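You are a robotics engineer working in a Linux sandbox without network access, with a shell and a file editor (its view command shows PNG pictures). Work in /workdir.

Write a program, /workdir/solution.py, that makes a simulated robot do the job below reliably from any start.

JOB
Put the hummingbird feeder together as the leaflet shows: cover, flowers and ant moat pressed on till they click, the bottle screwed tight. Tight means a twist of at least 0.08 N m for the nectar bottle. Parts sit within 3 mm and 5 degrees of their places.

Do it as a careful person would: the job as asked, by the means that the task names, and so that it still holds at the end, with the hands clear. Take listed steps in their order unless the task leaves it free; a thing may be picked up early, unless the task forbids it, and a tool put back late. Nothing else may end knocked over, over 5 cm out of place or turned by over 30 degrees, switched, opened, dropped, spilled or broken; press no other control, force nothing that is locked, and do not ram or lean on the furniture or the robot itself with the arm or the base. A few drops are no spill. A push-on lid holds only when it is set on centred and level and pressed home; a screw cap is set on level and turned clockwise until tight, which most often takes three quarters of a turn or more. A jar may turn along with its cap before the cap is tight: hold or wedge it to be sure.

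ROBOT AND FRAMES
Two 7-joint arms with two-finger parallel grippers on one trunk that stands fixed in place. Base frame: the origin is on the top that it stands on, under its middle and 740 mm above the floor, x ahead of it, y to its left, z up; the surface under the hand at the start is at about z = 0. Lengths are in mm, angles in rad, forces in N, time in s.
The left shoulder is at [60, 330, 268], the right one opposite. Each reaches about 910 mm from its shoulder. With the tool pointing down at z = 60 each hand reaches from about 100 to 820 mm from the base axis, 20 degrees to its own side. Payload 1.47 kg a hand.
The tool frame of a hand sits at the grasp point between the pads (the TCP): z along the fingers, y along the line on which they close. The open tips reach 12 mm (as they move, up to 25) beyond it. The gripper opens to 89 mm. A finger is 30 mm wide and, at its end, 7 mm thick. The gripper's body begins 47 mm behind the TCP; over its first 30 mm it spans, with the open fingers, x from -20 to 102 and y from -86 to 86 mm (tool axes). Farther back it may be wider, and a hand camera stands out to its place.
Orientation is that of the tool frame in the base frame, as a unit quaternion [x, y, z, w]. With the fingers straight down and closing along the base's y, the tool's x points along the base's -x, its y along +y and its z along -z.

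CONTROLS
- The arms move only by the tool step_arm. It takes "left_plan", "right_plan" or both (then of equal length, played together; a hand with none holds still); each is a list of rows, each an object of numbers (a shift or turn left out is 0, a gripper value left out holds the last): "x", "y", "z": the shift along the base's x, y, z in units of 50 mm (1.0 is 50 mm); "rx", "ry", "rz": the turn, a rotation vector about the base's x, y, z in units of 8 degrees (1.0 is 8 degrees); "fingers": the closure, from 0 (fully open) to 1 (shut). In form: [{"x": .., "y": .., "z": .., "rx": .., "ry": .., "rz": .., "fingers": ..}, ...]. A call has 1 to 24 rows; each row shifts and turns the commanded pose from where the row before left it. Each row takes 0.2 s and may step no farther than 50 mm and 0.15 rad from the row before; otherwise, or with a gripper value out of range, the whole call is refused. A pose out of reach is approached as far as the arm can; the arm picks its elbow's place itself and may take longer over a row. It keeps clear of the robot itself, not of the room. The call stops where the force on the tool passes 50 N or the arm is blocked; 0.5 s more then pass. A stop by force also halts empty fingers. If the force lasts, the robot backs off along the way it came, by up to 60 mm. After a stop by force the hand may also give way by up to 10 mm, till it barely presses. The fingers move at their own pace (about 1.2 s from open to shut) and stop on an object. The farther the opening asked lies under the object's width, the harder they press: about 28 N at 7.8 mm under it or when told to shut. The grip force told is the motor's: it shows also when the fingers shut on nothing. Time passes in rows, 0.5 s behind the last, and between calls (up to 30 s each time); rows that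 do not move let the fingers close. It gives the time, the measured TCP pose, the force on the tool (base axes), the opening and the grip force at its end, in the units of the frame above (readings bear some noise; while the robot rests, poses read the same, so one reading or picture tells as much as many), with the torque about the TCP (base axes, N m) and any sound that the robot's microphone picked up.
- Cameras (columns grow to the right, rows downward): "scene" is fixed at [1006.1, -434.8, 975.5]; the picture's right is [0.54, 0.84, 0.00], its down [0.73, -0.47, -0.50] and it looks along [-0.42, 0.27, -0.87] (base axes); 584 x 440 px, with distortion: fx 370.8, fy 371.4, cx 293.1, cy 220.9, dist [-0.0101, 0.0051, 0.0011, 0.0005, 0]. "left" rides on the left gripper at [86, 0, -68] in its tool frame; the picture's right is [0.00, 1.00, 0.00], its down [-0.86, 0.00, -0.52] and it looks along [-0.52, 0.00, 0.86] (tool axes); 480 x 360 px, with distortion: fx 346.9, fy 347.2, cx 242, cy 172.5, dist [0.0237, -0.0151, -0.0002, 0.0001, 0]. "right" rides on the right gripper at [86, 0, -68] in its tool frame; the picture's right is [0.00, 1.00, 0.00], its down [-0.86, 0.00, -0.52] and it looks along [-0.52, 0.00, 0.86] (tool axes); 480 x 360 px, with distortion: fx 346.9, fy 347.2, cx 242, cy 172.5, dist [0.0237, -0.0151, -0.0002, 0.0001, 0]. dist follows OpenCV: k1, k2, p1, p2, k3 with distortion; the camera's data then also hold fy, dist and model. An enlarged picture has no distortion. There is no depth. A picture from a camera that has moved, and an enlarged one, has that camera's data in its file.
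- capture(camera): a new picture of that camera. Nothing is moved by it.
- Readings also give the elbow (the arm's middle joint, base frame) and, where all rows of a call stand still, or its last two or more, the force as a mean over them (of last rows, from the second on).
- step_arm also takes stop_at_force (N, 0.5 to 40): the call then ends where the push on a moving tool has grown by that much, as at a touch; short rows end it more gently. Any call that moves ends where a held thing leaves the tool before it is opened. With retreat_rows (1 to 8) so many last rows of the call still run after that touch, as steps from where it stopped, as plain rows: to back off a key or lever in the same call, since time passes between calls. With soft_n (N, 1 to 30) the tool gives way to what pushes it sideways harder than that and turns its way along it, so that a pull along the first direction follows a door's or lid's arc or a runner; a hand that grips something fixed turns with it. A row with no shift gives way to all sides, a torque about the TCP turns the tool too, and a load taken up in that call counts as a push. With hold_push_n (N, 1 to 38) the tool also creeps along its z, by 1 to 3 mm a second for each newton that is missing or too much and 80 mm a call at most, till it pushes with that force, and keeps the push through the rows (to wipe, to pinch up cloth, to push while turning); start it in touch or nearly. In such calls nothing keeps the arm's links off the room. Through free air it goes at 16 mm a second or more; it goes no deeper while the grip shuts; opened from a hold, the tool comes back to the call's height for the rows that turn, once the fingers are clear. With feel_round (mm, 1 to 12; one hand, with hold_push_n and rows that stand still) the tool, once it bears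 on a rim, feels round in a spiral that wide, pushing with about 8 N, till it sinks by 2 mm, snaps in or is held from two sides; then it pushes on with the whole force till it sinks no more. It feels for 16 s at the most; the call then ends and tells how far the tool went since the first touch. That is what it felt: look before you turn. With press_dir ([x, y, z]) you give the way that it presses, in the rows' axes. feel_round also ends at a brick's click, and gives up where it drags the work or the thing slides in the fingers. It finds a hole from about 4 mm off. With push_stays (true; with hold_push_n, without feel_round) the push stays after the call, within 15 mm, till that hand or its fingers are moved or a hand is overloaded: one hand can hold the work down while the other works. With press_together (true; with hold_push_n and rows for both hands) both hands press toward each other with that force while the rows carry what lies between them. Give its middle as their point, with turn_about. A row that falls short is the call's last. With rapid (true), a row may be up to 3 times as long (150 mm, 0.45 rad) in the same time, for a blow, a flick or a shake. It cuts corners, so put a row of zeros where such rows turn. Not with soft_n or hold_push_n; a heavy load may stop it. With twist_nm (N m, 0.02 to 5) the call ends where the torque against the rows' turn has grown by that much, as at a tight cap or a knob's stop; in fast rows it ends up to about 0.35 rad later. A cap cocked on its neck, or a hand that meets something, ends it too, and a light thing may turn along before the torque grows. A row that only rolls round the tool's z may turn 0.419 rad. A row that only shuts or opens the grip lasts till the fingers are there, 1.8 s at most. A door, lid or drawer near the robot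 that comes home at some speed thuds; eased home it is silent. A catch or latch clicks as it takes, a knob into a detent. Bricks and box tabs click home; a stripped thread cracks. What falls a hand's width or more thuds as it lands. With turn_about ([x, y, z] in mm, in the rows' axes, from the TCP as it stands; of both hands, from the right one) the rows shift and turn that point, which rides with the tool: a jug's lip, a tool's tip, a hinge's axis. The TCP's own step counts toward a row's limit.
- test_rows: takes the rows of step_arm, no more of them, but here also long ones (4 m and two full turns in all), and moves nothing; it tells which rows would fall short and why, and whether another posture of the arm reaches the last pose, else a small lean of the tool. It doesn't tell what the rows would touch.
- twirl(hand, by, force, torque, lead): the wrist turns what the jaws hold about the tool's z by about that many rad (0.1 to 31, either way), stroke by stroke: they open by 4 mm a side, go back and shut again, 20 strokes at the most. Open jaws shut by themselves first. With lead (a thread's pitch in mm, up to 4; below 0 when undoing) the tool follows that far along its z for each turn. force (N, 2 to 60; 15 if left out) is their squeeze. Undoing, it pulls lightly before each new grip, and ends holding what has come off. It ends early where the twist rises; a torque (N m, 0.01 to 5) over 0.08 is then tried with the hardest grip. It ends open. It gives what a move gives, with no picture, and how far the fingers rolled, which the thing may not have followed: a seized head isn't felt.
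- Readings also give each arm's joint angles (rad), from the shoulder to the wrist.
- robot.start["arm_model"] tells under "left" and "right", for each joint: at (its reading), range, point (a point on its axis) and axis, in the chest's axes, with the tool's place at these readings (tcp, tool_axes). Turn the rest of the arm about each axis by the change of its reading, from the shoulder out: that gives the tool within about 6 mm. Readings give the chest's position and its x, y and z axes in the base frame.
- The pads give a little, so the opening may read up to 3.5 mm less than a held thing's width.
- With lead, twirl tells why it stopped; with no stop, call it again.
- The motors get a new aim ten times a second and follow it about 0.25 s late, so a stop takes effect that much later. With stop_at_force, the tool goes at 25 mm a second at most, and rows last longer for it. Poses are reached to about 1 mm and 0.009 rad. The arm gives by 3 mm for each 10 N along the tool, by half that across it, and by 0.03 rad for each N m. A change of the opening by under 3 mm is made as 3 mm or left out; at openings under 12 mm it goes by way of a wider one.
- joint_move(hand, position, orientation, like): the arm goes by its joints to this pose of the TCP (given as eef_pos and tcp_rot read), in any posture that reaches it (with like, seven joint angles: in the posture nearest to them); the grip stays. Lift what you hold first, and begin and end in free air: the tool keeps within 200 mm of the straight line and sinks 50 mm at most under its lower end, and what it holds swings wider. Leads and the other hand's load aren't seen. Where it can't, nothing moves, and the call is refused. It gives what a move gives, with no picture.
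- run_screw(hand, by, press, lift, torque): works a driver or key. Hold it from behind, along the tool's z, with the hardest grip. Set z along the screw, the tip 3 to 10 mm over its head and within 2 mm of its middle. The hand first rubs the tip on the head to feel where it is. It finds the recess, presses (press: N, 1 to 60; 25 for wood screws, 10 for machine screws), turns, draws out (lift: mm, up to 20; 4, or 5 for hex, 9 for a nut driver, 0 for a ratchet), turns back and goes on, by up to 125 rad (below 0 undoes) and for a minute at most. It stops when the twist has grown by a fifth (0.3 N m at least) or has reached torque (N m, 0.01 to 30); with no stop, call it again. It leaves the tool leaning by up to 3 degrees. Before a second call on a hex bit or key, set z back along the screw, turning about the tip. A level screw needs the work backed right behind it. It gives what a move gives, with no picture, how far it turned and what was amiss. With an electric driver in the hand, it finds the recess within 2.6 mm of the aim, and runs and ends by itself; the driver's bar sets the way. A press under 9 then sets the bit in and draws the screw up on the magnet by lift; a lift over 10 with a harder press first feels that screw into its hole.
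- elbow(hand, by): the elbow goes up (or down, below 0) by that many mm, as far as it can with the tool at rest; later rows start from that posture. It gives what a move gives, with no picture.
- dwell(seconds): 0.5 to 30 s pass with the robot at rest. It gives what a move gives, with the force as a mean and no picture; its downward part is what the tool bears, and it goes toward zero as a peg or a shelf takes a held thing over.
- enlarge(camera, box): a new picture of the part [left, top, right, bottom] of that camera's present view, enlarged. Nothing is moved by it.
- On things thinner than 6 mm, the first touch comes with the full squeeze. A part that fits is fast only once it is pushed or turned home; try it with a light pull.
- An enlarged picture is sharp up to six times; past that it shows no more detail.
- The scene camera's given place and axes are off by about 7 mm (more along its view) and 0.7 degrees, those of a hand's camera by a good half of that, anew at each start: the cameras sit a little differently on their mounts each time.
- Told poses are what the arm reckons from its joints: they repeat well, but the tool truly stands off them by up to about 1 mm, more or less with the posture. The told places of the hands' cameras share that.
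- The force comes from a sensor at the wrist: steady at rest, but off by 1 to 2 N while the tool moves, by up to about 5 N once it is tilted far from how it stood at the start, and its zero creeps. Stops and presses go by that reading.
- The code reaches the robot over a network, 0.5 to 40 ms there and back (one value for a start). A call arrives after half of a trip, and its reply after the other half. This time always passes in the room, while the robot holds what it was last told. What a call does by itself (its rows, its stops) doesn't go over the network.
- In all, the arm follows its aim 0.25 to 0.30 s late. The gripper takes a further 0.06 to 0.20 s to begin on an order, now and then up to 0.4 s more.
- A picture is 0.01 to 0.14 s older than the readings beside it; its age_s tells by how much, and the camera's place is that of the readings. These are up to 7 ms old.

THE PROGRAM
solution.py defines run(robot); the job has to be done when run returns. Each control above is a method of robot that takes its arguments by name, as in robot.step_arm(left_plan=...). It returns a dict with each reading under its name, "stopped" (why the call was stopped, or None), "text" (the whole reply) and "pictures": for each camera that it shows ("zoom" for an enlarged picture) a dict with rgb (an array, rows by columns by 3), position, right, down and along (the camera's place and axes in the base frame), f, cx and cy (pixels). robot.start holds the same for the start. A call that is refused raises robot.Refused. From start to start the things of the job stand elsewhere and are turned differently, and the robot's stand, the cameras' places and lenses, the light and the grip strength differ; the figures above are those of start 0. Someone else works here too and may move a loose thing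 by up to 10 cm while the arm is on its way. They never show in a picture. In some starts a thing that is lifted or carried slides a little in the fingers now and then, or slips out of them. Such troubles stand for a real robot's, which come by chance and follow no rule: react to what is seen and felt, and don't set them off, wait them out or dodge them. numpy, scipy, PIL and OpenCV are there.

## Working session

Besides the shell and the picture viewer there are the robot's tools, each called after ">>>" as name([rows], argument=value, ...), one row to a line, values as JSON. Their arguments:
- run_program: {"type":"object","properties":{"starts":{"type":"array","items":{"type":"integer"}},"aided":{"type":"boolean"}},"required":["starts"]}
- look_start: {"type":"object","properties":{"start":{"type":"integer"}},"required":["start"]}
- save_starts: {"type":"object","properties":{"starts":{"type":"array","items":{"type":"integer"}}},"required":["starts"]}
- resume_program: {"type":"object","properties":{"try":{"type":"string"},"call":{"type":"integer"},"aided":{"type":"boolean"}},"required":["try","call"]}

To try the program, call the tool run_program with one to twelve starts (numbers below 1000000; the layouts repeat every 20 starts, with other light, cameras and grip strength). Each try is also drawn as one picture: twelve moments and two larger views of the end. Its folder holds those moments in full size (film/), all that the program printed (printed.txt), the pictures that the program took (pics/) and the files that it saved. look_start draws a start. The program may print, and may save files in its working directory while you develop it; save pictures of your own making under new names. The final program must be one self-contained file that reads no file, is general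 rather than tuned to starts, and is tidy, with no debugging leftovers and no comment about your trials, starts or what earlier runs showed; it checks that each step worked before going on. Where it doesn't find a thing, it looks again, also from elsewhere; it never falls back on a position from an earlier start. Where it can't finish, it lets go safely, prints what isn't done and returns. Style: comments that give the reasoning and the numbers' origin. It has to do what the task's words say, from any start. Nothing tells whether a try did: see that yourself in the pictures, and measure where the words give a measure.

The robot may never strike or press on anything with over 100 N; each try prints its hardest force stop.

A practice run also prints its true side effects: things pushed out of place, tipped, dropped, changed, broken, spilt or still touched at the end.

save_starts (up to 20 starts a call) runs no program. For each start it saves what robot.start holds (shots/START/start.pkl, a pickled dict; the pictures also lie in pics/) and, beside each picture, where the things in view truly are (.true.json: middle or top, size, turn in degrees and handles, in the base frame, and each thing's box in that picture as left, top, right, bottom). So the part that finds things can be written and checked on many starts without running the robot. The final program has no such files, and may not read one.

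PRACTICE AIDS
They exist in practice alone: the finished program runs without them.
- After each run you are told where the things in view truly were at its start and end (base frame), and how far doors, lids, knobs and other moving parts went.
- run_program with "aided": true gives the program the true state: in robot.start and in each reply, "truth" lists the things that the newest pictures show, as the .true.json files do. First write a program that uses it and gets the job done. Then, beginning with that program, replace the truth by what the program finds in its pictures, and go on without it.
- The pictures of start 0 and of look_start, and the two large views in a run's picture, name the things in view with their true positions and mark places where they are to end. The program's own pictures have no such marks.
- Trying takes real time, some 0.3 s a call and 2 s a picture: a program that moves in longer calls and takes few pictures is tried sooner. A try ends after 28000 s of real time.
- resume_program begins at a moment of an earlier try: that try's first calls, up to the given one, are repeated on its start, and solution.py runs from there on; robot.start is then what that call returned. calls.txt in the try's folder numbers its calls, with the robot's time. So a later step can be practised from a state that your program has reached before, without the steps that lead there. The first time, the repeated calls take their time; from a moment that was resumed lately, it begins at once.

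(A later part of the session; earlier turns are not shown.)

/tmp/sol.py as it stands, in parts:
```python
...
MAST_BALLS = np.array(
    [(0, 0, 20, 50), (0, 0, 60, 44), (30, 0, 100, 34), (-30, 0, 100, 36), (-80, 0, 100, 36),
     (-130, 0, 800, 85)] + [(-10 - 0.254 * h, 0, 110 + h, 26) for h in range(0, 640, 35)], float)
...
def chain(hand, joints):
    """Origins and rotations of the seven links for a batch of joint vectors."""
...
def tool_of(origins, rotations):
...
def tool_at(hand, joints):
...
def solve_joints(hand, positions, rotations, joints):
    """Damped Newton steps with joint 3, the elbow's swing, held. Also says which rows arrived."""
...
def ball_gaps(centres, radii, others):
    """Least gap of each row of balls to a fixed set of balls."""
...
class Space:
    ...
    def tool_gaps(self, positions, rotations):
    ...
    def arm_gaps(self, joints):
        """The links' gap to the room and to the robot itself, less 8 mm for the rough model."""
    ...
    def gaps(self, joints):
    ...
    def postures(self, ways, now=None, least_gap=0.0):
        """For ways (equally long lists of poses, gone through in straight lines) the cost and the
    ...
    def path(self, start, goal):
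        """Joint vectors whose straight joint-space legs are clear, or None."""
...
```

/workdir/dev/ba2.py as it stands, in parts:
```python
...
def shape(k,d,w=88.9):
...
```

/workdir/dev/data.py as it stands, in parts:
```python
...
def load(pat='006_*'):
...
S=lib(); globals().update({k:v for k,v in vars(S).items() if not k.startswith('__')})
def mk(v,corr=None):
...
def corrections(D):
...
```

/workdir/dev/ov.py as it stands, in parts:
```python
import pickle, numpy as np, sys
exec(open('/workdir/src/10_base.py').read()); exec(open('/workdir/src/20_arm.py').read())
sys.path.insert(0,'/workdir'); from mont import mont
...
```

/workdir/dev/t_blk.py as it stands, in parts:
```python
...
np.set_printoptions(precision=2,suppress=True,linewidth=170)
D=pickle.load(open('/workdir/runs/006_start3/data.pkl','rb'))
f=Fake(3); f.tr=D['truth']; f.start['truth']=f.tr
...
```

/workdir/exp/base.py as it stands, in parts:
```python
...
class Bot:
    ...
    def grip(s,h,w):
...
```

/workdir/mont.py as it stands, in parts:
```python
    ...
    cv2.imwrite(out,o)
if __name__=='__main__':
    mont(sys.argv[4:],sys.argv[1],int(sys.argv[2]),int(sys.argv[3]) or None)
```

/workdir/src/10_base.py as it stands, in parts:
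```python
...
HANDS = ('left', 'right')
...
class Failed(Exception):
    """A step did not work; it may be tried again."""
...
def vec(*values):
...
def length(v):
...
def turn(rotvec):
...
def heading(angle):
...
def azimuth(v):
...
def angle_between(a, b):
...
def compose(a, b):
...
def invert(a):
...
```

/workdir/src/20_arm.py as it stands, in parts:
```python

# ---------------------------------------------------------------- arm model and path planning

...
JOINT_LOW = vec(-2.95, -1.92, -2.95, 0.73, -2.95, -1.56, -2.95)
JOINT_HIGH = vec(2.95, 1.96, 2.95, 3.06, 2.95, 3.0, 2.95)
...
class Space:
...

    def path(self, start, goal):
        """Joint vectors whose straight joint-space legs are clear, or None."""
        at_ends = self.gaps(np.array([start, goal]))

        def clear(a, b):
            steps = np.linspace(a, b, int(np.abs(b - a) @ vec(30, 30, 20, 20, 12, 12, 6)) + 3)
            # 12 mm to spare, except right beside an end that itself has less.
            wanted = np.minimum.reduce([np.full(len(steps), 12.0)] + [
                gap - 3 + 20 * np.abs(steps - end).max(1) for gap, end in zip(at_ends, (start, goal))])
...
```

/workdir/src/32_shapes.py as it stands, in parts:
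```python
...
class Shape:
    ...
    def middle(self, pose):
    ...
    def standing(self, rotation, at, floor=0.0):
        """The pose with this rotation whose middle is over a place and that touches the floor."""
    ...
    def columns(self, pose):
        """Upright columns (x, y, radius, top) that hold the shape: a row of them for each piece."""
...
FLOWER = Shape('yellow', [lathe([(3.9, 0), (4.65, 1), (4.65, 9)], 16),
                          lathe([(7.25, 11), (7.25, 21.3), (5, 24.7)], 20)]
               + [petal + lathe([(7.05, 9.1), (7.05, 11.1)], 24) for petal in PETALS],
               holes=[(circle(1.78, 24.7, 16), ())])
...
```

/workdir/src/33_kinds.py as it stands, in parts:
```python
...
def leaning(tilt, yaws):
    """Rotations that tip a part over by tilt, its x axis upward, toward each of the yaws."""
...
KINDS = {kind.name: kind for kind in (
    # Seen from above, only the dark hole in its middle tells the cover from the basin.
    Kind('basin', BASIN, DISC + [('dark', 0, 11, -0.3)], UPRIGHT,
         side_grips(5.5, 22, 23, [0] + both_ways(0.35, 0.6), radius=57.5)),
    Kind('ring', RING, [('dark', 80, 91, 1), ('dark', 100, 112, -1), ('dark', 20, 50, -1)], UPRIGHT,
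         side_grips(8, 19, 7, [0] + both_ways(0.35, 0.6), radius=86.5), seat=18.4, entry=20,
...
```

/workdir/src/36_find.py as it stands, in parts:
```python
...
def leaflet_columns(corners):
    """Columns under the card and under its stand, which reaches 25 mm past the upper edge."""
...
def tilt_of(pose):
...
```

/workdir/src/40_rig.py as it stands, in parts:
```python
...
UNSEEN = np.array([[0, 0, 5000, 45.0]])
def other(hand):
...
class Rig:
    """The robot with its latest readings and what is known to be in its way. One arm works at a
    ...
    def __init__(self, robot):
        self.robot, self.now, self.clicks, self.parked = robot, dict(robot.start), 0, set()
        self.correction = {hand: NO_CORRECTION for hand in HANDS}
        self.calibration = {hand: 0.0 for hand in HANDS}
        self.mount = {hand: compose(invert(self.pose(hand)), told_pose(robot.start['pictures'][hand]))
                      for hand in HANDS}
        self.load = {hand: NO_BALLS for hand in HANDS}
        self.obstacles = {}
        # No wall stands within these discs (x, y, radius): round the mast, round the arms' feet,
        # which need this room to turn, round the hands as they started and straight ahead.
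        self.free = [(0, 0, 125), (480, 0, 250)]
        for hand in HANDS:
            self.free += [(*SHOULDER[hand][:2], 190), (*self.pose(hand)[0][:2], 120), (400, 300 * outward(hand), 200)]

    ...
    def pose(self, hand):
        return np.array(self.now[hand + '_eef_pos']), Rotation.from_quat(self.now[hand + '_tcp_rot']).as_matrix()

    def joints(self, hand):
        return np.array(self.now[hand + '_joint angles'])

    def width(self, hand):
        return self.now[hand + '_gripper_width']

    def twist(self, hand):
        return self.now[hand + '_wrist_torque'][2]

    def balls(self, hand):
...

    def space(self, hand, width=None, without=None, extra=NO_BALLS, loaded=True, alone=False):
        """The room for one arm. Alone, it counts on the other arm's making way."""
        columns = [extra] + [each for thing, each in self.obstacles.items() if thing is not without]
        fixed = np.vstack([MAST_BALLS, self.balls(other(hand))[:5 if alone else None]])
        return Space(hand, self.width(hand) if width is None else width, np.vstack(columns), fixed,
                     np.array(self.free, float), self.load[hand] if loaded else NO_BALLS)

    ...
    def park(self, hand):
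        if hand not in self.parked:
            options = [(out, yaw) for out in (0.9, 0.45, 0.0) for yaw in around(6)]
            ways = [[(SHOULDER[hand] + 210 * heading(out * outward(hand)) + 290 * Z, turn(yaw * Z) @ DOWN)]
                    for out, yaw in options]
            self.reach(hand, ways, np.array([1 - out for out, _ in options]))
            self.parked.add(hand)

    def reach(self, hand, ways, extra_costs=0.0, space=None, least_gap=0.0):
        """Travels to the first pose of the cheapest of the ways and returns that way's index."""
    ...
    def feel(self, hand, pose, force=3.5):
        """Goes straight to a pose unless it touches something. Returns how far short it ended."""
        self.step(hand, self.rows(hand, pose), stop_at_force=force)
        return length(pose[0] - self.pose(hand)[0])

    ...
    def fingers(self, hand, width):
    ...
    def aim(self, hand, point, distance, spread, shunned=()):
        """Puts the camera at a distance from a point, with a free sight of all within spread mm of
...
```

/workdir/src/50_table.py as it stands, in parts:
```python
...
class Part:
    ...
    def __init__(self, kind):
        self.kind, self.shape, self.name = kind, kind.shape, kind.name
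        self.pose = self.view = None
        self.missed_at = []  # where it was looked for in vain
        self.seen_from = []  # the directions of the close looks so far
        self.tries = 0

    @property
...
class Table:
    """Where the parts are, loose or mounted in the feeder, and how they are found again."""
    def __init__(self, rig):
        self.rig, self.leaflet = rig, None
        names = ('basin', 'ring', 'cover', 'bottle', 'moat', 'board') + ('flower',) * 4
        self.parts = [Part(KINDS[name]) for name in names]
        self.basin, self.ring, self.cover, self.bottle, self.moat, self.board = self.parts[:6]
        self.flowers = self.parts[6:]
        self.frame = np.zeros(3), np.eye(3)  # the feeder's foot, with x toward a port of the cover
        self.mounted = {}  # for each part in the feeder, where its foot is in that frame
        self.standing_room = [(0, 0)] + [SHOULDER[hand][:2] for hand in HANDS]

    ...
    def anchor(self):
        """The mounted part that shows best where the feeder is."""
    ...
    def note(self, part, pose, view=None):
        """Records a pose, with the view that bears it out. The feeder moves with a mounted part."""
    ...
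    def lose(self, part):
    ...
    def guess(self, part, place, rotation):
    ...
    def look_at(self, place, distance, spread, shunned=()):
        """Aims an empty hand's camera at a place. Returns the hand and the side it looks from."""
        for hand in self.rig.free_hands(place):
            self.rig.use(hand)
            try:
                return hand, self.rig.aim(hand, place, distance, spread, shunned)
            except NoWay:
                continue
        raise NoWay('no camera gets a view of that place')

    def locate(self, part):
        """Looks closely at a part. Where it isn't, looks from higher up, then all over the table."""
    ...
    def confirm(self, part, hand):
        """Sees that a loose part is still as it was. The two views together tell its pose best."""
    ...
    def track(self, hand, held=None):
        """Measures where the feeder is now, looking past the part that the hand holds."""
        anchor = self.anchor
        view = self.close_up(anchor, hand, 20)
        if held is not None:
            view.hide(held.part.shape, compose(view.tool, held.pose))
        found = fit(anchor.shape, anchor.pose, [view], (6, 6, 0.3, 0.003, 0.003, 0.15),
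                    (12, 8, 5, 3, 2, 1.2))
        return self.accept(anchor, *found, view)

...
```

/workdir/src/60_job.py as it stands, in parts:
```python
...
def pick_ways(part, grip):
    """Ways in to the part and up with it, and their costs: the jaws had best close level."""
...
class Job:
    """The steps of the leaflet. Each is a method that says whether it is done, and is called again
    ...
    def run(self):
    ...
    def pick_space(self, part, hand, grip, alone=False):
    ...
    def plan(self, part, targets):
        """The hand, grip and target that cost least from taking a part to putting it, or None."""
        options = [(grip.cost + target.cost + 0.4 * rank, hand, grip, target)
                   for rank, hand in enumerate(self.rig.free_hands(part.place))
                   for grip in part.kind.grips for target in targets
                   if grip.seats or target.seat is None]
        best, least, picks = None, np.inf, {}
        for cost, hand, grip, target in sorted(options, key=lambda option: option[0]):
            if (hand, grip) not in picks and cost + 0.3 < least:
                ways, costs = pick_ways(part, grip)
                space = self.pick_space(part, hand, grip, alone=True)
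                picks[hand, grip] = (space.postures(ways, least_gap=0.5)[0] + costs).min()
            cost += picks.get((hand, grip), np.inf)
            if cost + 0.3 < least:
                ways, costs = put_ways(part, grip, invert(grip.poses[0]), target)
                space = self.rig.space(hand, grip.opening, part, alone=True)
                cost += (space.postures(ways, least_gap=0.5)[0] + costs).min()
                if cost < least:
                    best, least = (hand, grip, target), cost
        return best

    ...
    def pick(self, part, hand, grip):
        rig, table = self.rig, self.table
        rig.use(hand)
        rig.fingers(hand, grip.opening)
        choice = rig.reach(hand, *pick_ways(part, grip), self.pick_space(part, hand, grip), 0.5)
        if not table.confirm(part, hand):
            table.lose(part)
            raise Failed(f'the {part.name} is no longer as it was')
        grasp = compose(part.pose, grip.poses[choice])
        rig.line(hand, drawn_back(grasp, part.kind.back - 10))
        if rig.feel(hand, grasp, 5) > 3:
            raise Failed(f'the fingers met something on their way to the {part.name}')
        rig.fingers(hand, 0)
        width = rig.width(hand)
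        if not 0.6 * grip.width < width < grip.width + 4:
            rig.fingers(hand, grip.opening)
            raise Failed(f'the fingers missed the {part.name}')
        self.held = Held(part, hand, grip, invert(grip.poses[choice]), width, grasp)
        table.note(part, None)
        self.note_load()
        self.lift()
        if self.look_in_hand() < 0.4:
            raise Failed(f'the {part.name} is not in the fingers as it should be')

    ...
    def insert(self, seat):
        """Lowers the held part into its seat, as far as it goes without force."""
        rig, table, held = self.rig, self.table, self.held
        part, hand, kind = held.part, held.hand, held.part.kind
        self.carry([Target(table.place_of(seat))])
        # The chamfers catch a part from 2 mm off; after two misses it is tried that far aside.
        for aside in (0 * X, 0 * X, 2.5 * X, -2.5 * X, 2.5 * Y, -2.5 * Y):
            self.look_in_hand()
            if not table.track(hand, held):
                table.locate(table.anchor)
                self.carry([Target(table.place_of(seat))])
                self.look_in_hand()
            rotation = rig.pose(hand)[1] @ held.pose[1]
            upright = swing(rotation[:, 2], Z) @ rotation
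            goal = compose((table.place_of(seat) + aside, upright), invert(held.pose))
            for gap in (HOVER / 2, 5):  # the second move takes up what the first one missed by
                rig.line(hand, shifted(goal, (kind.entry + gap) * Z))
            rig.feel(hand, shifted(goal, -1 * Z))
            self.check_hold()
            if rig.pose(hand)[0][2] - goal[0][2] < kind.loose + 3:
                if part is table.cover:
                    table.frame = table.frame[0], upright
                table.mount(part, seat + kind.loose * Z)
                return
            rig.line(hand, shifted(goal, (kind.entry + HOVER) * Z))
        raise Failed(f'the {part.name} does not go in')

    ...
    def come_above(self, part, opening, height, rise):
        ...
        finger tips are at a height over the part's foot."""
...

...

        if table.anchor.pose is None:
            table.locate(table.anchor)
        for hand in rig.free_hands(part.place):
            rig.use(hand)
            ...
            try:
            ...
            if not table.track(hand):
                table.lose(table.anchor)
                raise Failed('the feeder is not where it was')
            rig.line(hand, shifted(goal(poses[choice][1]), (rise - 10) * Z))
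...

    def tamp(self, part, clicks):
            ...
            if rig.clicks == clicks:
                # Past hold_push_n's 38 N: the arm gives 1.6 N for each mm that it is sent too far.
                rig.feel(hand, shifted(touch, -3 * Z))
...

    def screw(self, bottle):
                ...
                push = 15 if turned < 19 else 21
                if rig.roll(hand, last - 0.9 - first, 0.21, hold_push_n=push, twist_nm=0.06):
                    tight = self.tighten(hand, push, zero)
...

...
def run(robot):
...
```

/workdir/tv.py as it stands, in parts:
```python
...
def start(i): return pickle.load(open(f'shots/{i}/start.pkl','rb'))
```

```bash
cd /workdir && python3 - <<'E'
def sub(f,a,b,n=1):
    s=open(f).read(); assert s.count(a)>=1,(f,a); s=s.replace(a,b,n); open(f,'w').write(s)
sub('src/50_table.py','''        anchor = self.anchor
        view''','''        anchor = self.anchor
        if anchor.pose is None:
            return False
        view''')
sub('src/60_job.py','''        if table.anchor.pose is None:
            table.locate(table.anchor)
        for hand''','''        for hand''')
sub('src/60_job.py','''                table.lose(table.anchor)
                raise Failed('the feeder is not where it was')''','''                table.locate(table.anchor)
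                raise Failed('the feeder was not where it had been')''')
E
cat > dev/fake.py <<'E'
# dry run on a kinematic stand-in with oracle vision: python3 fake.py 0,1,2 [seed] [-v]
import os; os.environ['OMP_NUM_THREADS']='1'; os.environ['OPENBLAS_NUM_THREADS']='1'
from data import *
import time, json, traceback
LAY=pickle.load(open('/workdir/dev/layouts.pkl','rb')); V='-v' in sys.argv
class Dummy:
    def __init__(s): s.tool=None
    def shows(s,p): return np.ones(len(p))
    def pixels_per_mm(s,p): return 1
class Fake:
    class Refused(Exception): pass
    def __init__(s,i,seed):
        s.start=pickle.load(open(f'/workdir/shots/{i}/start.pkl','rb')); rng=s.rng=np.random.default_rng(seed*100+i)
        s.q={h:np.array(s.start[h+'_joint angles']) for h in HANDS}; s.w={h:89. for h in HANDS}; s.t=0; s.n=0; s.pics=0; s.things=[]; s.ev=[]; s.turned=0; s.carried=None
        for name,c,size,yaw,tilt in LAY[i]:
            c=np.array(c,float)
            if 'leaflet' in name:
                if i==3:
                    f='/workdir/dev/tall3.pkl'
                    if not os.path.exists(f):
                        D=load('006_start3')[3]; C=corrections(D); W=[mk(v,C[v['camera']]) for v in D['views'] if v['tag']=='survey' and v['camera']!='scene']
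                        pickle.dump(REAL_TALL(list(zip(W[::2],W[1::2]))),open(f,'wb'))
                    s.tall=pickle.load(open(f,'rb')); continue
                a=heading(yaw); b=np.cross(Z,a); b=b*np.sign(b@(c-np.r_[LAY[i][0][1]])); c[2]=0
                co=np.array([c-215*a-100*b,c+215*a-100*b,c+215*a+75*b+270*Z,c-215*a+75*b+270*Z]); s.tall=co,leaflet_columns(co); continue
            k=[k for k in KINDS if k in name or k[:6] in name][0]; K=KINDS[k]
            if k=='bottle': R=leaning(np.pi/2,[yaw+np.pi*(seed%2)])[0]
            elif tilt: R=leaning(np.radians(tilt),[rng.uniform(0,6.3)])[0]
            else: R=turn(yaw*Z)
            s.things.append([K,K.shape.standing(R,c,12 if k=='flower' and c[2]>20 else 0),None])
        while sum(t[0].name=='flower' for t in s.things)<4:
            c=np.array([t[1][0] for t in s.things if t[0].name=='flower'][0])+np.r_[rng.uniform(-120,120,2),0]; c[2]=0
            if ball_gaps(c[None,None],0,np.vstack([t[0].shape.columns(t[1])[:,[0,1,3,2]]*(1,1,0,1) for t in s.things]+[[(0,0,0,60),(60,330,0,70),(60,-330,0,70)]]))[0]>17:
                s.things.append([KINDS['flower'],FLOWER.standing(leaning(rng.choice([0,.72,2.16]),[rng.uniform(0,6.3)])[0],c),None])
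        if not any(t[0].name=='moat' for t in s.things): s.things.append([KINDS['moat'],(vec(250,0,0),np.eye(3)),None]); s.ev.append('(moat made up)')
    def true(s,part):
        for t in s.things:
            if t[2] is part: return t
        for t in s.things:
            if t[2] is None and t[0] is part.kind: t[2]=part; return t
    def rep(s,**kw):
        r=dict(dict(stopped=None,text='',time_s=round(s.t,1)),**kw); s.n+=1
        for h in HANDS:
            p,R=tool_at(h,s.q[h]); r.update({h+'_eef_pos':p,h+'_tcp_rot':Rotation.from_matrix(R).as_quat(),h+'_joint angles':s.q[h],h+'_gripper_width':s.w[h],h+'_wrist_torque':[0,0,.2*(s.turned>13 and s.w[h]<60)]})
        return r
    def joint_move(s,hand,position,orientation,like): s.t+=1+abs(s.q[hand]-like).max(); s.q[hand]=np.array(like); return s.rep()
    def step_arm(s,**kw):
        job=s.job; heard=None; stopped=None
        for h in HANDS:
            for row in kw.get(h+'_plan',[]):
                if 'fingers' in row:
                    w=89*(1-row['fingers']); p,R=tool_at(h,s.q[h])
                    if w<1:
                        t=min(s.things,key=lambda t:min([length(compose(t[1],g)[0]-p) for G in t[0].grips for g in G.poses]+[999]))
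                        d,G=min([(length(compose(t[1],g)[0]-p),G.width) for G in t[0].grips for g in G.poses])
                        if job.table.bottle in job.table.mounted and job.table.bottle not in job.home: w=54
                        elif d<2: w=G; s.carried=(t,compose(invert((p,R)),t[1]))
                    elif s.carried:
                        t,rel=s.carried; s.carried=None; pose=compose((p,R),rel)
                        if t[2] not in job.table.mounted:
                            tl=tilt_of(pose)
                            if t[0].name=='flower' and tl>.1: pose=FLOWER.standing(leaning(.72 if tl<1.5 else 2.16,[azimuth(-pose[1][:,2])])[0],FLOWER.middle(pose))
                            else: pose=t[0].shape.standing(pose[1],t[0].shape.middle(pose))
                        t[1]=pose
                    s.t+=abs(s.w[h]-w)/74+.2; s.w[h]=w; continue
                g=lambda *k:np.array([row.get(x,0) for x in k],float)
                p,R=tool_at(h,s.q[h]); p=p+50*g('x','y','z'); R=turn(np.radians(8*g('rx','ry','rz')))@R
                q,ok=solve_joints(h,p[None],R[None],s.q[h][None])
                if not ok[0] and (abs(tool_at(h,q[0])[0]-p).max()>1 or abs(q[0]-s.q[h]).max()>1): s.ev.append('SHORT')
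                else: s.q[h]=q[0]
                s.t+=max(.2,length(g('x','y','z'))*2*('stop_at_force' in kw))
                if 'hold_push_n' in kw and 'rz' in row:
                    s.turned-=np.radians(8*row['rz'])
                    if s.turned>13 and 'twist_nm' in kw: stopped='twist'; break
        if kw.get('hold_push_n',0)>(25 if not s.carried or s.carried[0][0].name!='moat' else 99): heard='snap'
        s.t+=.5; return s.rep(heard=heard,stopped=stopped)
REAL_TALL=S.tall_things
def patch(f):
    def pic(*a): f.pics+=1; return Dummy()
    S.Rig.capture=S.Rig.close_up=pic; S.Rig.calibrate=lambda *a:None
    S.tall_things=lambda pairs:f.tall
    def spot(self,views,parts,bounds=None):
        for p in parts:
            t=f.true(p)
            if t: c=p.shape.middle(t[1]); self.guess(p,c+np.r_[f.rng.normal(0,4,2),0],t[1][1] if p.name in('board','bottle') else np.eye(3)); self.standing_room.append(c[:2])
    S.Table.spot=spot
    S.Table.refine_board=lambda self,*a:self.note(self.board,f.true(self.board)[1],1)
    def see(self,part,hand): f.pics+=1; self.note(part,f.true(part)[1],1); return True
    S.Table.identify=S.Table.confirm=see
    S.Table.track=lambda self,*a:bool(pic())
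    S.Job.look_in_hand=lambda self:pic() and 1.
    def plan(self,part,targets):
        t0=time.process_time(); r=PLAN(self,part,targets); dt=time.process_time()-t0
        if r: g=r[1]; f.ev.append(f"{part.name[:3]}{'>' if r[2].seat is not None else '~'}{r[0][0]}{np.degrees(angle_between(-g.poses[0][1][:,2],Z)):.0f}"+(f'/{r[2].tilt:.1f}' if r[2].seat is None else '')+(f'[{dt:.0f}s]' if dt>3 else ''))
        else: f.ev.append(f'{part.name[:3]}X'+(f'[{dt:.0f}s]' if dt>3 else ''))
        return r
    S.Job.plan=plan; S.print=lambda *a:f.ev.append('"'+' '.join(map(str,a))+'"')
PLAN=S.Job.plan
if __name__=='__main__':
  for i in (range(20) if sys.argv[1]=='all' else map(int,sys.argv[1].split(','))):
    f=Fake(i,int(sys.argv[2])); patch(f); t0=time.process_time(); f.job=S.Job(f)
    try: f.job.run()
    except Exception: traceback.print_exc()
    ev=[e for k,e in enumerate(f.ev) if e not in f.ev[:k] or 'flo' in e[:3] and 'X' not in e]
    print(i,f't={f.t:.0f} calls={f.n} pics={f.pics} cpu={time.process_time()-t0:.0f} site={f.job.table.frame[0][:2].round()}',*ev,flush=True)
E
cd dev && python3 - <<'E'
from data import *
D=load('006_start3')[3]; print([(v['tag'],v['camera']) for v in D['views']][:30])
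E
timeout 500 python3 fake.py 4,0 0
```

```text
[('start', 'scene'), ('start', 'left'), ('start', 'right'), ('pairA', 'left'), ('pairB', 'left'), ('pairA', 'left'), ('pairB', 'left'), ('pairA', 'left'), ('pairB', 'left'), ('pairA', 'left'), ('pairB', 'left'), ('finger', 'left'), ('finger', 'left'), ('pairA', 'right'), ('pairB', 'right'), ('pairA', 'right'), ('pairB', 'right'), ('pairA', 'right'), ('pairB', 'right'), ('finger', 'right'), ('finger', 'right'), ('pairA', 'right'), ('pairB', 'right'), ('scene', 'scene'), ('wide', 'left'), ('close', 'left'), ('close', 'left'), ('wide', 'left'), ('close', 'left'), ('close', 'left')]
4 t=266 calls=175 pics=68 cpu=13 site=[370. 180.] bas~r0/0.0 rin>r0 cov>r0 flo>r0 "the flowers: the right hand finds no way there" flo>l0 flo>l14 flo>l0 flo>r0 flo>r0 flo>r0 flo>r0 flo>r0 flo>r0 flo>r0 flo>r0 flo>r0 flo>r0 flo>r0 flo>r0 flo>r0 flo>r0 flo>r0 flo>r0 flo>r0 flo>r0 flo>r0 flo>r0 "Not done: the flowers, the bottle, the ant moat"
0 t=85 calls=63 pics=26 cpu=2 site=[460. -90.] bas~r0/0.0 rin>r0 "the cover: no camera gets a view of that place" "Not done: the cover, the flowers, the bottle, the ant moat"
```

```bash
cd /workdir/dev && sed -i "s/v\['tag'\]=='survey' and/v['tag'][:4]=='pair' and/" fake.py && cat > t.py <<'E'
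from fake import *
i=int(sys.argv[1]); f=Fake(i,int(sys.argv[2])); patch(f); f.job=S.Job(f)
R0=S.Rig.reach
def reach(self,hand,ways,extra_costs=0.0,space=None,least_gap=0.0):
    try: return R0(self,hand,ways,extra_costs,space,least_gap)
    except NoWay:
        sp=space or self.space(hand); c,q=sp.postures(ways,self.joints(hand),least_gap); c=c+extra_costs
        P=np.array([w[0][0] for w in ways]); R=np.array([w[0][1] for w in ways])
        print('NOWAY',f.ev[-3:],hand,'ways',len(ways),'finite',np.isfinite(c).sum(),'toolgaps',np.sort(sp.tool_gaps(P,R))[::-1][:8],'at',P.mean(0),'now',self.pose(hand)[0])
        s2=self.space(hand,extra=UNSEEN)
        for k in np.argsort(c)[:5]:
            if np.isfinite(c[k]): print('  cost',c[k].round(2),'q',q[k],'gaps',s2.gaps(np.array([self.joints(hand),q[k]])),sp.gaps(q[k]),'now',self.joints(hand))
        print(traceback.format_stack()[-2][:200]); 
        n[0]+=1
        if n[0]>=int(sys.argv[3]): sys.exit()
        raise
n=[0]; S.Rig.reach=reach
f.job.run()
E
python3 t.py 4 0 1; python3 t.py 0 0 2
```

```text
NOWAY ['rin>r0', 'cov>r0', 'flo>r0'] right ways 24 finite 0 toolgaps [17.5  16.07 14.23 14.23 12.86 10.   10.    9.96] at [169.   261.    93.16] now [194.84 268.77  96.9 ]
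  File "/tmp/sol.py", line 1768, in pick
    choice = rig.reach(hand, *pick_ways(part, grip), self.pick_space(part, hand, grip), 0.5)

NOWAY ['bas~r0/0.0', 'rin>r0'] right ways 48 finite 0 toolgaps [  8.88  -7.47 -15.59 -21.31 -37.68 -45.05 -61.69 -71.19] at [ 866.94 -251.49  140.35] now [460.   -43.53 187.28]
  File "/tmp/sol.py", line 1254, in aim
    return sides[self.reach(hand, [[camera_pose(point + side * distance, -side)] for side in sides], costs, least_gap=12)]

NOWAY ['bas~r0/0.0', 'rin>r0'] left ways 48 finite 0 toolgaps [ 14.85 -14.97 -19.8  -37.89 -47.22 -60.06 -71.19 -79.71] at [ 866.94 -251.49  140.35] now [249.09 421.34 558.  ]
  File "/tmp/sol.py", line 1254, in aim
    return sides[self.reach(hand, [[camera_pose(point + side * distance, -side)] for side in sides], costs, least_gap=12)]
```

```bash
cd /workdir && cat > dev/sub.py <<'E'
def sub(f,a,b):
    f='/workdir/'+f; s=open(f).read(); assert s.count(a)==1,(f,a,s.count(a)); open(f,'w').write(s.replace(a,b))
E
cd dev && python3 - <<'E'
from sub import sub
sub('src/40_rig.py','''        fixed = np.vstack([MAST_BALLS, self.balls(other(hand))[:5 if alone else None]])''','''        second = self.waiting[other(hand)] if planning else self.balls(other(hand))
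        fixed = np.vstack([MAST_BALLS, second])''')
sub('src/40_rig.py','''alone=False):
        """The room for one arm. Alone, it counts on the other arm's making way."""''','''planning=False):
        """The room for one arm. For planning, the other arm counts as parked."""''')
sub('src/40_rig.py','''            self.parked.add(hand)
''','''            self.parked.add(hand)
            self.waiting[hand] = self.balls(hand)
''')
sub('src/40_rig.py','''        self.obstacles = {}
''','''        self.waiting = {hand: self.balls(hand)[:5] for hand in HANDS}  # each arm as last parked
        self.obstacles = {}
''')
s=open('/workdir/src/60_job.py').read().replace('alone','planning'); open('/workdir/src/60_job.py','w').write(s)
sub('src/50_table.py','''            try:
                return hand, self.rig.aim(hand, place, distance, spread, shunned)
            except NoWay:
                continue
''','''            for farther in (1, 1.5, 2.2):
                try:
                    return hand, self.rig.aim(hand, place, distance * farther, spread, shunned)
                except NoWay:
                    continue
''')
sub('src/60_job.py','''options = [(grip.cost + target.cost + 0.4 * rank, hand, grip, target)''','''options = [(grip.cost + target.cost + 0.4 * rank + part.misses.count((hand, grip)),
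                    hand, grip, target)''')
sub('src/60_job.py','''        rig.fingers(hand, grip.opening)
        choice = rig.reach(hand, *pick_ways(part, grip), self.pick_space(part, hand, grip), 0.5)
        if not table.confirm(part, hand):
''','''        rig.fingers(hand, grip.opening)
        part.misses.append((hand, grip))  # if it is needed again, this grip did not do
        choice = rig.reach(hand, *pick_ways(part, grip), self.pick_space(part, hand, grip), 0.5)
        if not table.confirm(part, hand):
            part.misses.pop()
''')
sub('src/50_table.py','''        self.tries = 0
''','''        self.misses = []  # the hands and grips that were tried on it
        self.tries = 0
''')
E
(timeout 560 python3 fake.py 0,1,2,3,4,5,6,7,8,9 0 > /tmp/a.txt 2>&1 &) ; sleep 1; timeout 560 python3 fake.py 10,11,12,13,14,15,16,17,18,19 0 > /tmp/b.txt 2>&1; sleep 15; cat /tmp/a.txt /tmp/b.txt | cut -c1-400
```

```text
0 t=271 calls=171 pics=71 cpu=114 site=[460. -90.] bas~r0/0.0 rin>r0 cov>r40 flo>l14 "the flowers: the left hand finds no way there" flo>l0 floX "the flowers: no hand can take the flower where it lies" flo>l43 flo>l14 flo>l0 flo>r14 "Not done: the flowers, the bottle, the ant moat"
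1 t=500 calls=379 pics=105 cpu=10 site=[ 450. -144.] rin>r0 cov>r57 flo>r0 flo>r0 flo>r14 flo>r14 botX bot~r112/1.6 bot>r60 moa>r0 "the ant moat: the moat does not click" moa>l0 moa>l23 moa>r23 "Not done: the ant moat"
2 t=525 calls=393 pics=111 cpu=9 site=[220. -60.] bas~r0/0.0 rin>r0 cov>l0 flo>l0 flo>l14 flo>l0 flo>l29 botX bot~l69/1.6 bot>l46 moa>l0 "the ant moat: the moat does not click" moa>l23 moa>r23 moa>l46 "Not done: the ant moat"
3 t=523 calls=401 pics=108 cpu=64 site=[ 325. -165.] bas~r0/0.0 rin>r0 cov>r23 flo>r14 "the flowers: the right hand finds no way there" flo>l14 flo>l14 flo>l29 flo>l0 bot>l46 moa>l0 "the ant moat: the moat does not click" moa>l23 moa>r23 moa>r0 moa>r46 "Not done: the ant moat"
4 t=486 calls=376 pics=106 cpu=9 site=[370. 180.] bas~r0/0.0 rin>r0 cov>r0 flo>r14 flo>l0 flo>l14 flo>l0 bot>l46 moa>l0 "the ant moat: the moat does not click" moa>r0 moa>r23 moa>l23 "Not done: the ant moat"
5 t=503 calls=384 pics=105 cpu=10 site=[190. 150.] bas~r0/0.0 rin>r0 cov>r23 flo>l29 flo>l14 flo>l14 flo>l29 bot>l46 moa>l0 "the ant moat: the moat does not click" moa>r0 moa>r23 moa>l23 moa>l46 "Not done: the ant moat"
6 t=503 calls=396 pics=109 cpu=10 site=[340. 240.] bas~l0/0.0 rin>l0 cov>l23 flo>l29 flo>l0 flo>l14 flo>l14 botX bot~l90/1.6 bot>l60 moa>l0 "the ant moat: the moat does not click" moa>r0 moa>r23 moa>l23 "Not done: the ant moat"
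7 t=504 calls=391 pics=110 cpu=11 site=[295. 180.] bas~r0/0.0 rin>r0 cov>r0 flo>l0 flo>l14 flo>l0 flo>l14 botX bot~l69/1.6 bot>l60 moa>l0 "the ant moat: the moat does not click" moa>r0 moa>r23 moa>l23 "Not done: the ant moat"
8 t=500 calls=393 pics=110 cpu=9 site=[476. -63.] rin>l0 cov>l0 floX flo~l88/0.9 flo>l0 flo>l0 flo>l0 flo>l0 botX bot~l112/1.6 bot>l46 moa>l23 "the ant moat: the moat does not click" moa>l0 moa>r0 moa>r23 "Not done: the ant moat"
9 t=490 calls=383 pics=107 cpu=12 site=[ 430. -120.] bas~r0/0.0 rin>r0 cov>l0 flo>l29 flo>l14 flo>l14 flo>l0 bot>l60 moa>l0 "the ant moat: the moat does not click" moa>r0 moa>r23 moa>l23 "Not done: the ant moat"
10 t=497 calls=382 pics=106 cpu=9 site=[413. 233.] rin>l0 cov>l0 flo>l14 flo>l0 flo>l14 flo>l14 botX bot~l90/1.6 bot>l60 moa>l0 "the ant moat: the moat does not click" moa>l23 moa>r0 moa>r23 moa>l46 "Not done: the ant moat"
11 t=491 calls=377 pics=105 cpu=9 site=[422. 135.] rin>r0 cov>r0 flo>r0 flo>r0 flo>r0 flo>l14 botX bot~l90/1.6 bot>l46 moa>r0 "the ant moat: the moat does not click" moa>l0 moa>l23 moa>r23 "Not done: the ant moat"
12 t=523 calls=398 pics=107 cpu=10 site=[ 295. -225.] (moat made up) bas~r0/0.0 rin>r0 cov>r23 flo>r43 flo>r14 flo>l29 flo>l0 bot>l60 moa>l0 "the ant moat: the moat does not click" moa>l23 moa>r23 moa>l46 "Not done: the ant moat"
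13 t=533 calls=409 pics=113 cpu=12 site=[340. 225.] bas~l0/0.0 rin>l0 cov>l0 flo>l0 flo>l14 floX "the flowers: no hand can take the flower where it lies" flo>l29 flo~l88/0.9 flo>l43 botX bot~l90/1.6 bot>l60 moa>r23 "the ant moat: the moat does not click" moa>r0 moa>l0 moa>l23 moa>r46 "Not done: the ant moat"
14 t=502 calls=388 pics=107 cpu=10 site=[280. 195.] bas~r0/0.0 rin>r0 cov>r0 flo>l0 flo>l14 flo>l14 flo>l14 bot>l46 moa>l23 "the ant moat: the moat does not click" moa>r0 moa>r23 moa>l46 "Not done: the ant moat"
15 t=186 calls=141 pics=68 cpu=19 site=[235.  30.] bas~r0/0.0 rin>r0 cov>r40 flo>r29 floX "the flowers: no hand can take the flower where it lies" flo>r0 flo>r0 "Not done: the flowers, the bottle, the ant moat"
16 t=508 calls=394 pics=111 cpu=17 site=[355.  30.] bas~r0/0.0 rin>r0 cov>r57 flo>l14 flo>l0 flo>l14 flo>l0 botX bot~r69/1.6 bot>r46 moa>r0 "the ant moat: the moat does not click" moa>l0 moa>l23 moa>r23 "Not done: the ant moat"
17 t=508 calls=393 pics=108 cpu=9 site=[325. 195.] bas~r0/0.0 rin>r0 cov>r0 flo>l0 flo>r14 flo>l0 flo>l29 botX bot~l90/1.6 bot>l46 moa>l0 "the ant moat: the moat does not click" moa>r0 moa>r23 moa>l23 "Not done: the ant moat"
```

```bash
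cd /workdir/dev && python3 - <<'E'
from sub import sub
sub('dev/fake.py',"""        job=s.job; heard=None; stopped=None
""","""        job=s.job; heard=None; stopped=None
        if 'stop_at_force' in kw and sys._getframe(4).f_code.co_name=='tamp':
            k=[k for k in kw if 'plan' in k][0]; kw[k]=kw[k]+[{'z':.1}]
""")
E
tail -2 /tmp/b.txt | cut -c1-400; (timeout 280 python3 t.py 0 0 1 > /tmp/a.txt 2>&1 &) ; timeout 280 python3 t.py 3 0 1; cat /tmp/a.txt; python3 - <<'E'
import pickle
L=pickle.load(open('layouts.pkl','rb'))
for i in (13,15):
    for t in L[i]: print(i,t[0],t[1],round(t[3],2),t[4])
E
```

```text
16 t=508 calls=394 pics=111 cpu=17 site=[355.  30.] bas~r0/0.0 rin>r0 cov>r57 flo>l14 flo>l0 flo>l14 flo>l0 botX bot~r69/1.6 bot>r46 moa>r0 "the ant moat: the moat does not click" moa>l0 moa>l23 moa>r23 "Not done: the ant moat"
17 t=508 calls=393 pics=108 cpu=9 site=[325. 195.] bas~r0/0.0 rin>r0 cov>r0 flo>l0 flo>r14 flo>l0 flo>l29 botX bot~l90/1.6 bot>l46 moa>l0 "the ant moat: the moat does not click" moa>r0 moa>r23 moa>l23 "Not done: the ant moat"
NOWAY ['bas~r0/0.0', 'rin>r0'] right ways 48 finite 0 toolgaps [ -55.97  -64.21  -79.48  -80.57  -90.78 -108.62 -110.42 -132.37] at [ 810.14 -231.08  140.35] now [ 320.24 -162.25  193.81]
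  File "/tmp/sol.py", line 1257, in aim
    return sides[self.reach(hand, [[camera_pose(point + side * distance, -side)] for side in sides], costs, least_gap=12)]

NOWAY ['bas~r0/0.0', 'rin>r0'] right ways 48 finite 0 toolgaps [  8.88  -7.47 -15.59 -21.31 -37.68 -45.05 -61.69 -71.19] at [ 866.94 -251.49  140.35] now [460.   -43.53 187.28]
  File "/tmp/sol.py", line 1257, in aim
    return sides[self.reach(hand, [[camera_pose(point + side * distance, -side)] for side in sides], costs, least_gap=12)]

13 der basin [349 259  20] 0.1 0
13 erch ring [295  10  10] 1.54 0
13 der cover [ 256 -197   15] 1.03 0
13 ic flower [376 448  13] -2.98 0
13 ic flower [101 558  13] -2.06 0
13 ic flower [277 396  11] -1.41 124
13 ic flower [268 369  13] 0.89 0
13 ar bottle [113 686  27] 1.78 90
13 ant moat [171 215  28] 2.76 0
13 r leaflet [588 273 133] -1.68 0
13 ing board [238 605  28] -1.34 0
15 der basin [180   6  20] 0.33 0
15 erch ring [ 351 -200   10] -1.61 0
15 der cover [ 232 -439   15] -2.04 0
15 ic flower [178 372  13] 0.82 0
15 ic flower [148 431  11] -2.62 124
15 ic flower [308 -60  13] -1.33 0
15 ic flower [421   0  13] 1.1 0
15 ar bottle [321 352  27] 1.61 90
15 ant moat [479 187  28] -2.78 0
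15 r leaflet [ 567 -138  133] -1.59 0
15 ing board [240 298  28] -1.57 0
```

```bash
cd /workdir/dev && sed -i 's/^    except NoWay:/    except NoWay:\n        if sys._getframe(1).f_code.co_name=="aim": raise/' t.py && (timeout 280 python3 t.py 0 0 1 > /tmp/a.txt 2>&1 &) ; timeout 280 python3 t.py 3 0 1; sleep 5; cat /tmp/a.txt; ps aux | grep fake | head -3
```

```text
NOWAY ['rin>r0', 'cov>r23', 'flo>r14'] right ways 16 finite 16 toolgaps [37.91 37.2  37.04 36.67 36.26 35.09 34.82 34.52] at [ 351.11 -130.96  120.09] now [ -34.85 -160.06   96.08]
  cost 0.51 q [ 0.67 -0.06  0.    2.41 -0.14  1.01 -0.42] gaps [ 9.89 23.53] [23.53] now [ 2.13 -0.58  0.    2.94 -0.05  1.03 -0.15]
  cost 0.79 q [ 0.72 -0.23  0.    2.63 -0.37  0.75 -1.36] gaps [ 9.89 24.9 ] [34.52] now [ 2.13 -0.58  0.    2.94 -0.05  1.03 -0.15]
  cost 0.82 q [ 0.57 -0.04  0.    2.38  0.05  1.04  0.15] gaps [ 9.89 19.72] [19.72] now [ 2.13 -0.58  0.    2.94 -0.05  1.03 -0.15]
  cost 0.84 q [ 0.72 -0.16  0.    2.55 -0.31  0.86 -1.02] gaps [ 9.89 24.9 ] [36.67] now [ 2.13 -0.58  0.    2.94 -0.05  1.03 -0.15]
  cost 0.85 q [ 0.71 -0.1   0.    2.47 -0.23  0.95 -0.71] gaps [ 9.89 24.9 ] [37.91] now [ 2.13 -0.58  0.    2.94 -0.05  1.03 -0.15]
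  File "/tmp/sol.py", line 1847, in carry
    choice = self.rig.reach(held.hand, ways, np.array(costs), space, -1)

NOWAY ['rin>r0', 'cov>r40', 'flo>l14'] left ways 24 finite 1 toolgaps [28.81 26.93 26.59 25.38 25.29 25.2  24.33 24.13] at [ -26.   -193.     94.39] now [ -19.06 -177.13   99.73]
  cost 1.42 q [ 1.37  0.38  0.5   2.03 -0.6   0.81 -1.37] gaps [16.91  4.96] [4.96] now [ 0.69  0.38  1.    2.27 -0.45  0.45 -0.09]
  File "/tmp/sol.py", line 1775, in pick
    choice = rig.reach(hand, *pick_ways(part, grip), self.pick_space(part, hand, grip), 0.5)

agent     4365  0.0  0.0   1368   324 ?        R    12:08   0:00 grep fake
```

```bash
cd /workdir/dev && python3 - <<'E'
from sub import sub
sub('dev/t.py',"        print(traceback","""        k=np.argmin(c)
        if np.isfinite(c[k]):
            st=np.linspace(self.joints(hand),q[k],15); print('arm',s2.arm_gaps(st).round()); print('tool',s2.tool_gaps(*tool_of(*chain(hand,st))).round()); print(tool_of(*chain(hand,st))[0].round().T)
            pickle.dump((s2,self.joints(hand),q[k]),open(f'/tmp/case{i}.pkl','wb'))
        print(traceback""")
E
(timeout 280 python3 t.py 0 0 1 > /tmp/a.txt 2>&1 &) ; timeout 280 python3 t.py 3 0 1 | tail -9; sleep 5; tail -9 /tmp/a.txt
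```

```text
  cost 0.85 q [ 0.71 -0.1   0.    2.47 -0.23  0.95 -0.71] gaps [ 9.89 24.9 ] [37.91] now [ 2.13 -0.58  0.    2.94 -0.05  1.03 -0.15]
arm [24. 10. -3. -3. 10. 30. 56. 72. 78. 82. 85. 88. 90. 79. 70.]
tool [ 10.  11.  -2. -33. -33.  -0.  16.  32.  33.  34.  35.  35.  35.  35.  24.]
[[ -35.  -20.   -3.   17.   40.   66.   93.  123.  155.  187.  221.  254.  288.  320.  352.]
 [-160. -141. -123. -107.  -92.  -80.  -71.  -65.  -62.  -63.  -68.  -77.  -90. -108. -130.]
 [  96.  100.  104.  108.  111.  113.  116.  118.  119.  120.  121.  121.  121.  121.  120.]]
  File "/tmp/sol.py", line 1847, in carry
    choice = self.rig.reach(held.hand, ways, np.array(costs), space, -1)

  cost 1.42 q [ 1.37  0.38  0.5   2.03 -0.6   0.81 -1.37] gaps [16.91  4.96] [4.96] now [ 0.69  0.38  1.    2.27 -0.45  0.45 -0.09]
arm [17. 15. 13. 11.  9.  7.  6.  4.  3.  3.  3.  3.  3.  4.  5.]
tool [22. 21. 20. 19. 18. 16. 16. 15. 15. 15. 15. 16. 17. 20. 22.]
[[ -19.  -21.  -23.  -25.  -27.  -28.  -30.  -31.  -32.  -34.  -35.  -36.  -37.  -38.  -39.]
 [-177. -177. -177. -177. -178. -178. -178. -179. -179. -180. -181. -182. -183. -185. -186.]
 [ 100.   97.   95.   92.   91.   89.   88.   87.   87.   87.   88.   89.   90.   92.   94.]]
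  File "/tmp/sol.py", line 1775, in pick
    choice = rig.reach(hand, *pick_ways(part, grip), self.pick_space(part, hand, grip), 0.5)
```

```bash
cd /workdir/dev && python3 - <<'E'
from sub import sub
s=open('/workdir/src/20_arm.py').read()
i=s.index('    def path(self')
s=s[:i]+'''    def path(self, start, goal, spare, search):
        """Joint vectors whose straight joint-space legs are clear by spare mm, or None. It tries
        the direct way and ways over the top, and with search set, any way."""
        at_ends = self.gaps(np.array([start, goal]))

        def free_share(a, b):
            steps = np.linspace(a, b, int(np.abs(b - a) @ vec(30, 30, 20, 20, 12, 12, 6)) + 3)
            # Right beside an end that itself has less to spare, less will do.
            wanted = np.minimum.reduce([np.full(len(steps), float(spare))] + [
                gap - 3 + 20 * np.abs(steps - end).max(1) for gap, end in zip(at_ends, (start, goal))])
            clear = self.gaps(steps) >= wanted
            return 1.0 if clear.all() else max(clear.argmin() - 1, 0) / (len(steps) - 1)

        def raised(joints, by):
            at, rotation = tool_at(self.hand, joints)
            higher, good = solve_joints(self.hand, (at + by * Z)[None], rotation[None], joints[None])
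            return list(higher[good])

        def shortened(nodes):
            legs, i = [], 0
            while i < len(nodes) - 1:
                i = next((j for j in range(len(nodes) - 1, i, -1)
                          if free_share(nodes[i], nodes[j]) == 1), None)
                if i is None:
                    return None
                legs.append(nodes[i])
            return legs

        if search:
            nodes = grown_path(start, goal, free_share)
            return nodes and shortened(nodes)
        for by in (40, 110, 220):
            legs = shortened([start] + raised(start, by) + raised((start + goal) / 2, by)
                             + raised(goal, by) + [goal])
            if legs:
                return legs
        return None


def grown_path(start, goal, free_share):
    """Grows a tree from each end, one toward random postures and the other after it, till they
    meet. free_share(a, b) tells how much of the way from a to b is clear."""
    random = np.random.default_rng(0)
    low = np.maximum(np.minimum(start, goal) - 0.9, JOINT_LOW)
    high = np.minimum(np.maximum(start, goal) + 0.9, JOINT_HIGH)
    trees = [[start]], [[goal]]  # each node is kept as the whole branch that leads to it

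    def grow(tree, aim, most):
        branch = min(tree, key=lambda each: length(each[-1] - aim))
        step = (aim - branch[-1]) * min(1, most / (length(aim - branch[-1]) + 1e-9))
        share = free_share(branch[-1], branch[-1] + step)
        if share == 1 or share * length(step) > 0.05:
            tree.append(branch + [branch[-1] + share * step])
        return tree[-1][-1]

    for round_ in range(400):
        leader, follower = trees[round_ % 2], trees[1 - round_ % 2]
        reached = grow(leader, random.uniform(low, high), 0.8)
        if length(grow(follower, reached, np.inf) - reached) < 1e-6:
            return trees[0][-1] + trees[1][-1][-2::-1]
    return None
'''
open('/workdir/src/20_arm.py','w').write(s)
E
cat > t2.py <<'E'
from data import *
import time
for i in (0,3):
    sp,a,b=pickle.load(open(f'/tmp/case{i}.pkl','rb'))
    for spare in (12,7,3,0):
        for search in (0,1):
            t0=time.time(); p=sp.path(a,b,spare,search); print(i,spare,search,p and len(p),round(time.time()-t0,1), p and tool_of(*chain(sp.hand,np.array(p)))[0].round().tolist())
E
python3 t2.py
```

```text
0 12 0 None 0.1 None
0 12 1 3 0.7 [[-36.0, -210.0, 148.0], [-46.0, -205.0, 111.0], [-39.0, -186.0, 94.0]]
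0 7 0 None 0.2 None
0 7 1 2 0.1 [[-14.0, -173.0, 81.0], [-39.0, -186.0, 94.0]]
0 3 0 2 0.0 [[-39.0, -186.0, 134.0], [-39.0, -186.0, 94.0]]
0 3 1 2 0.1 [[6.0, -191.0, 109.0], [-39.0, -186.0, 94.0]]
0 0 0 1 0.0 [[-39.0, -186.0, 94.0]]
0 0 1 1 0.0 [[-39.0, -186.0, 94.0]]
3 12 0 None 0.3 None
3 12 1 None 13.6 None
3 7 0 None 0.3 None
3 7 1 None 12.4 None
3 3 0 None 0.3 None
3 3 1 2 8.0 [[128.0, -128.0, 204.0], [352.0, -130.0, 120.0]]
3 0 0 None 0.3 None
3 0 1 2 6.7 [[131.0, -126.0, 208.0], [352.0, -130.0, 120.0]]
```

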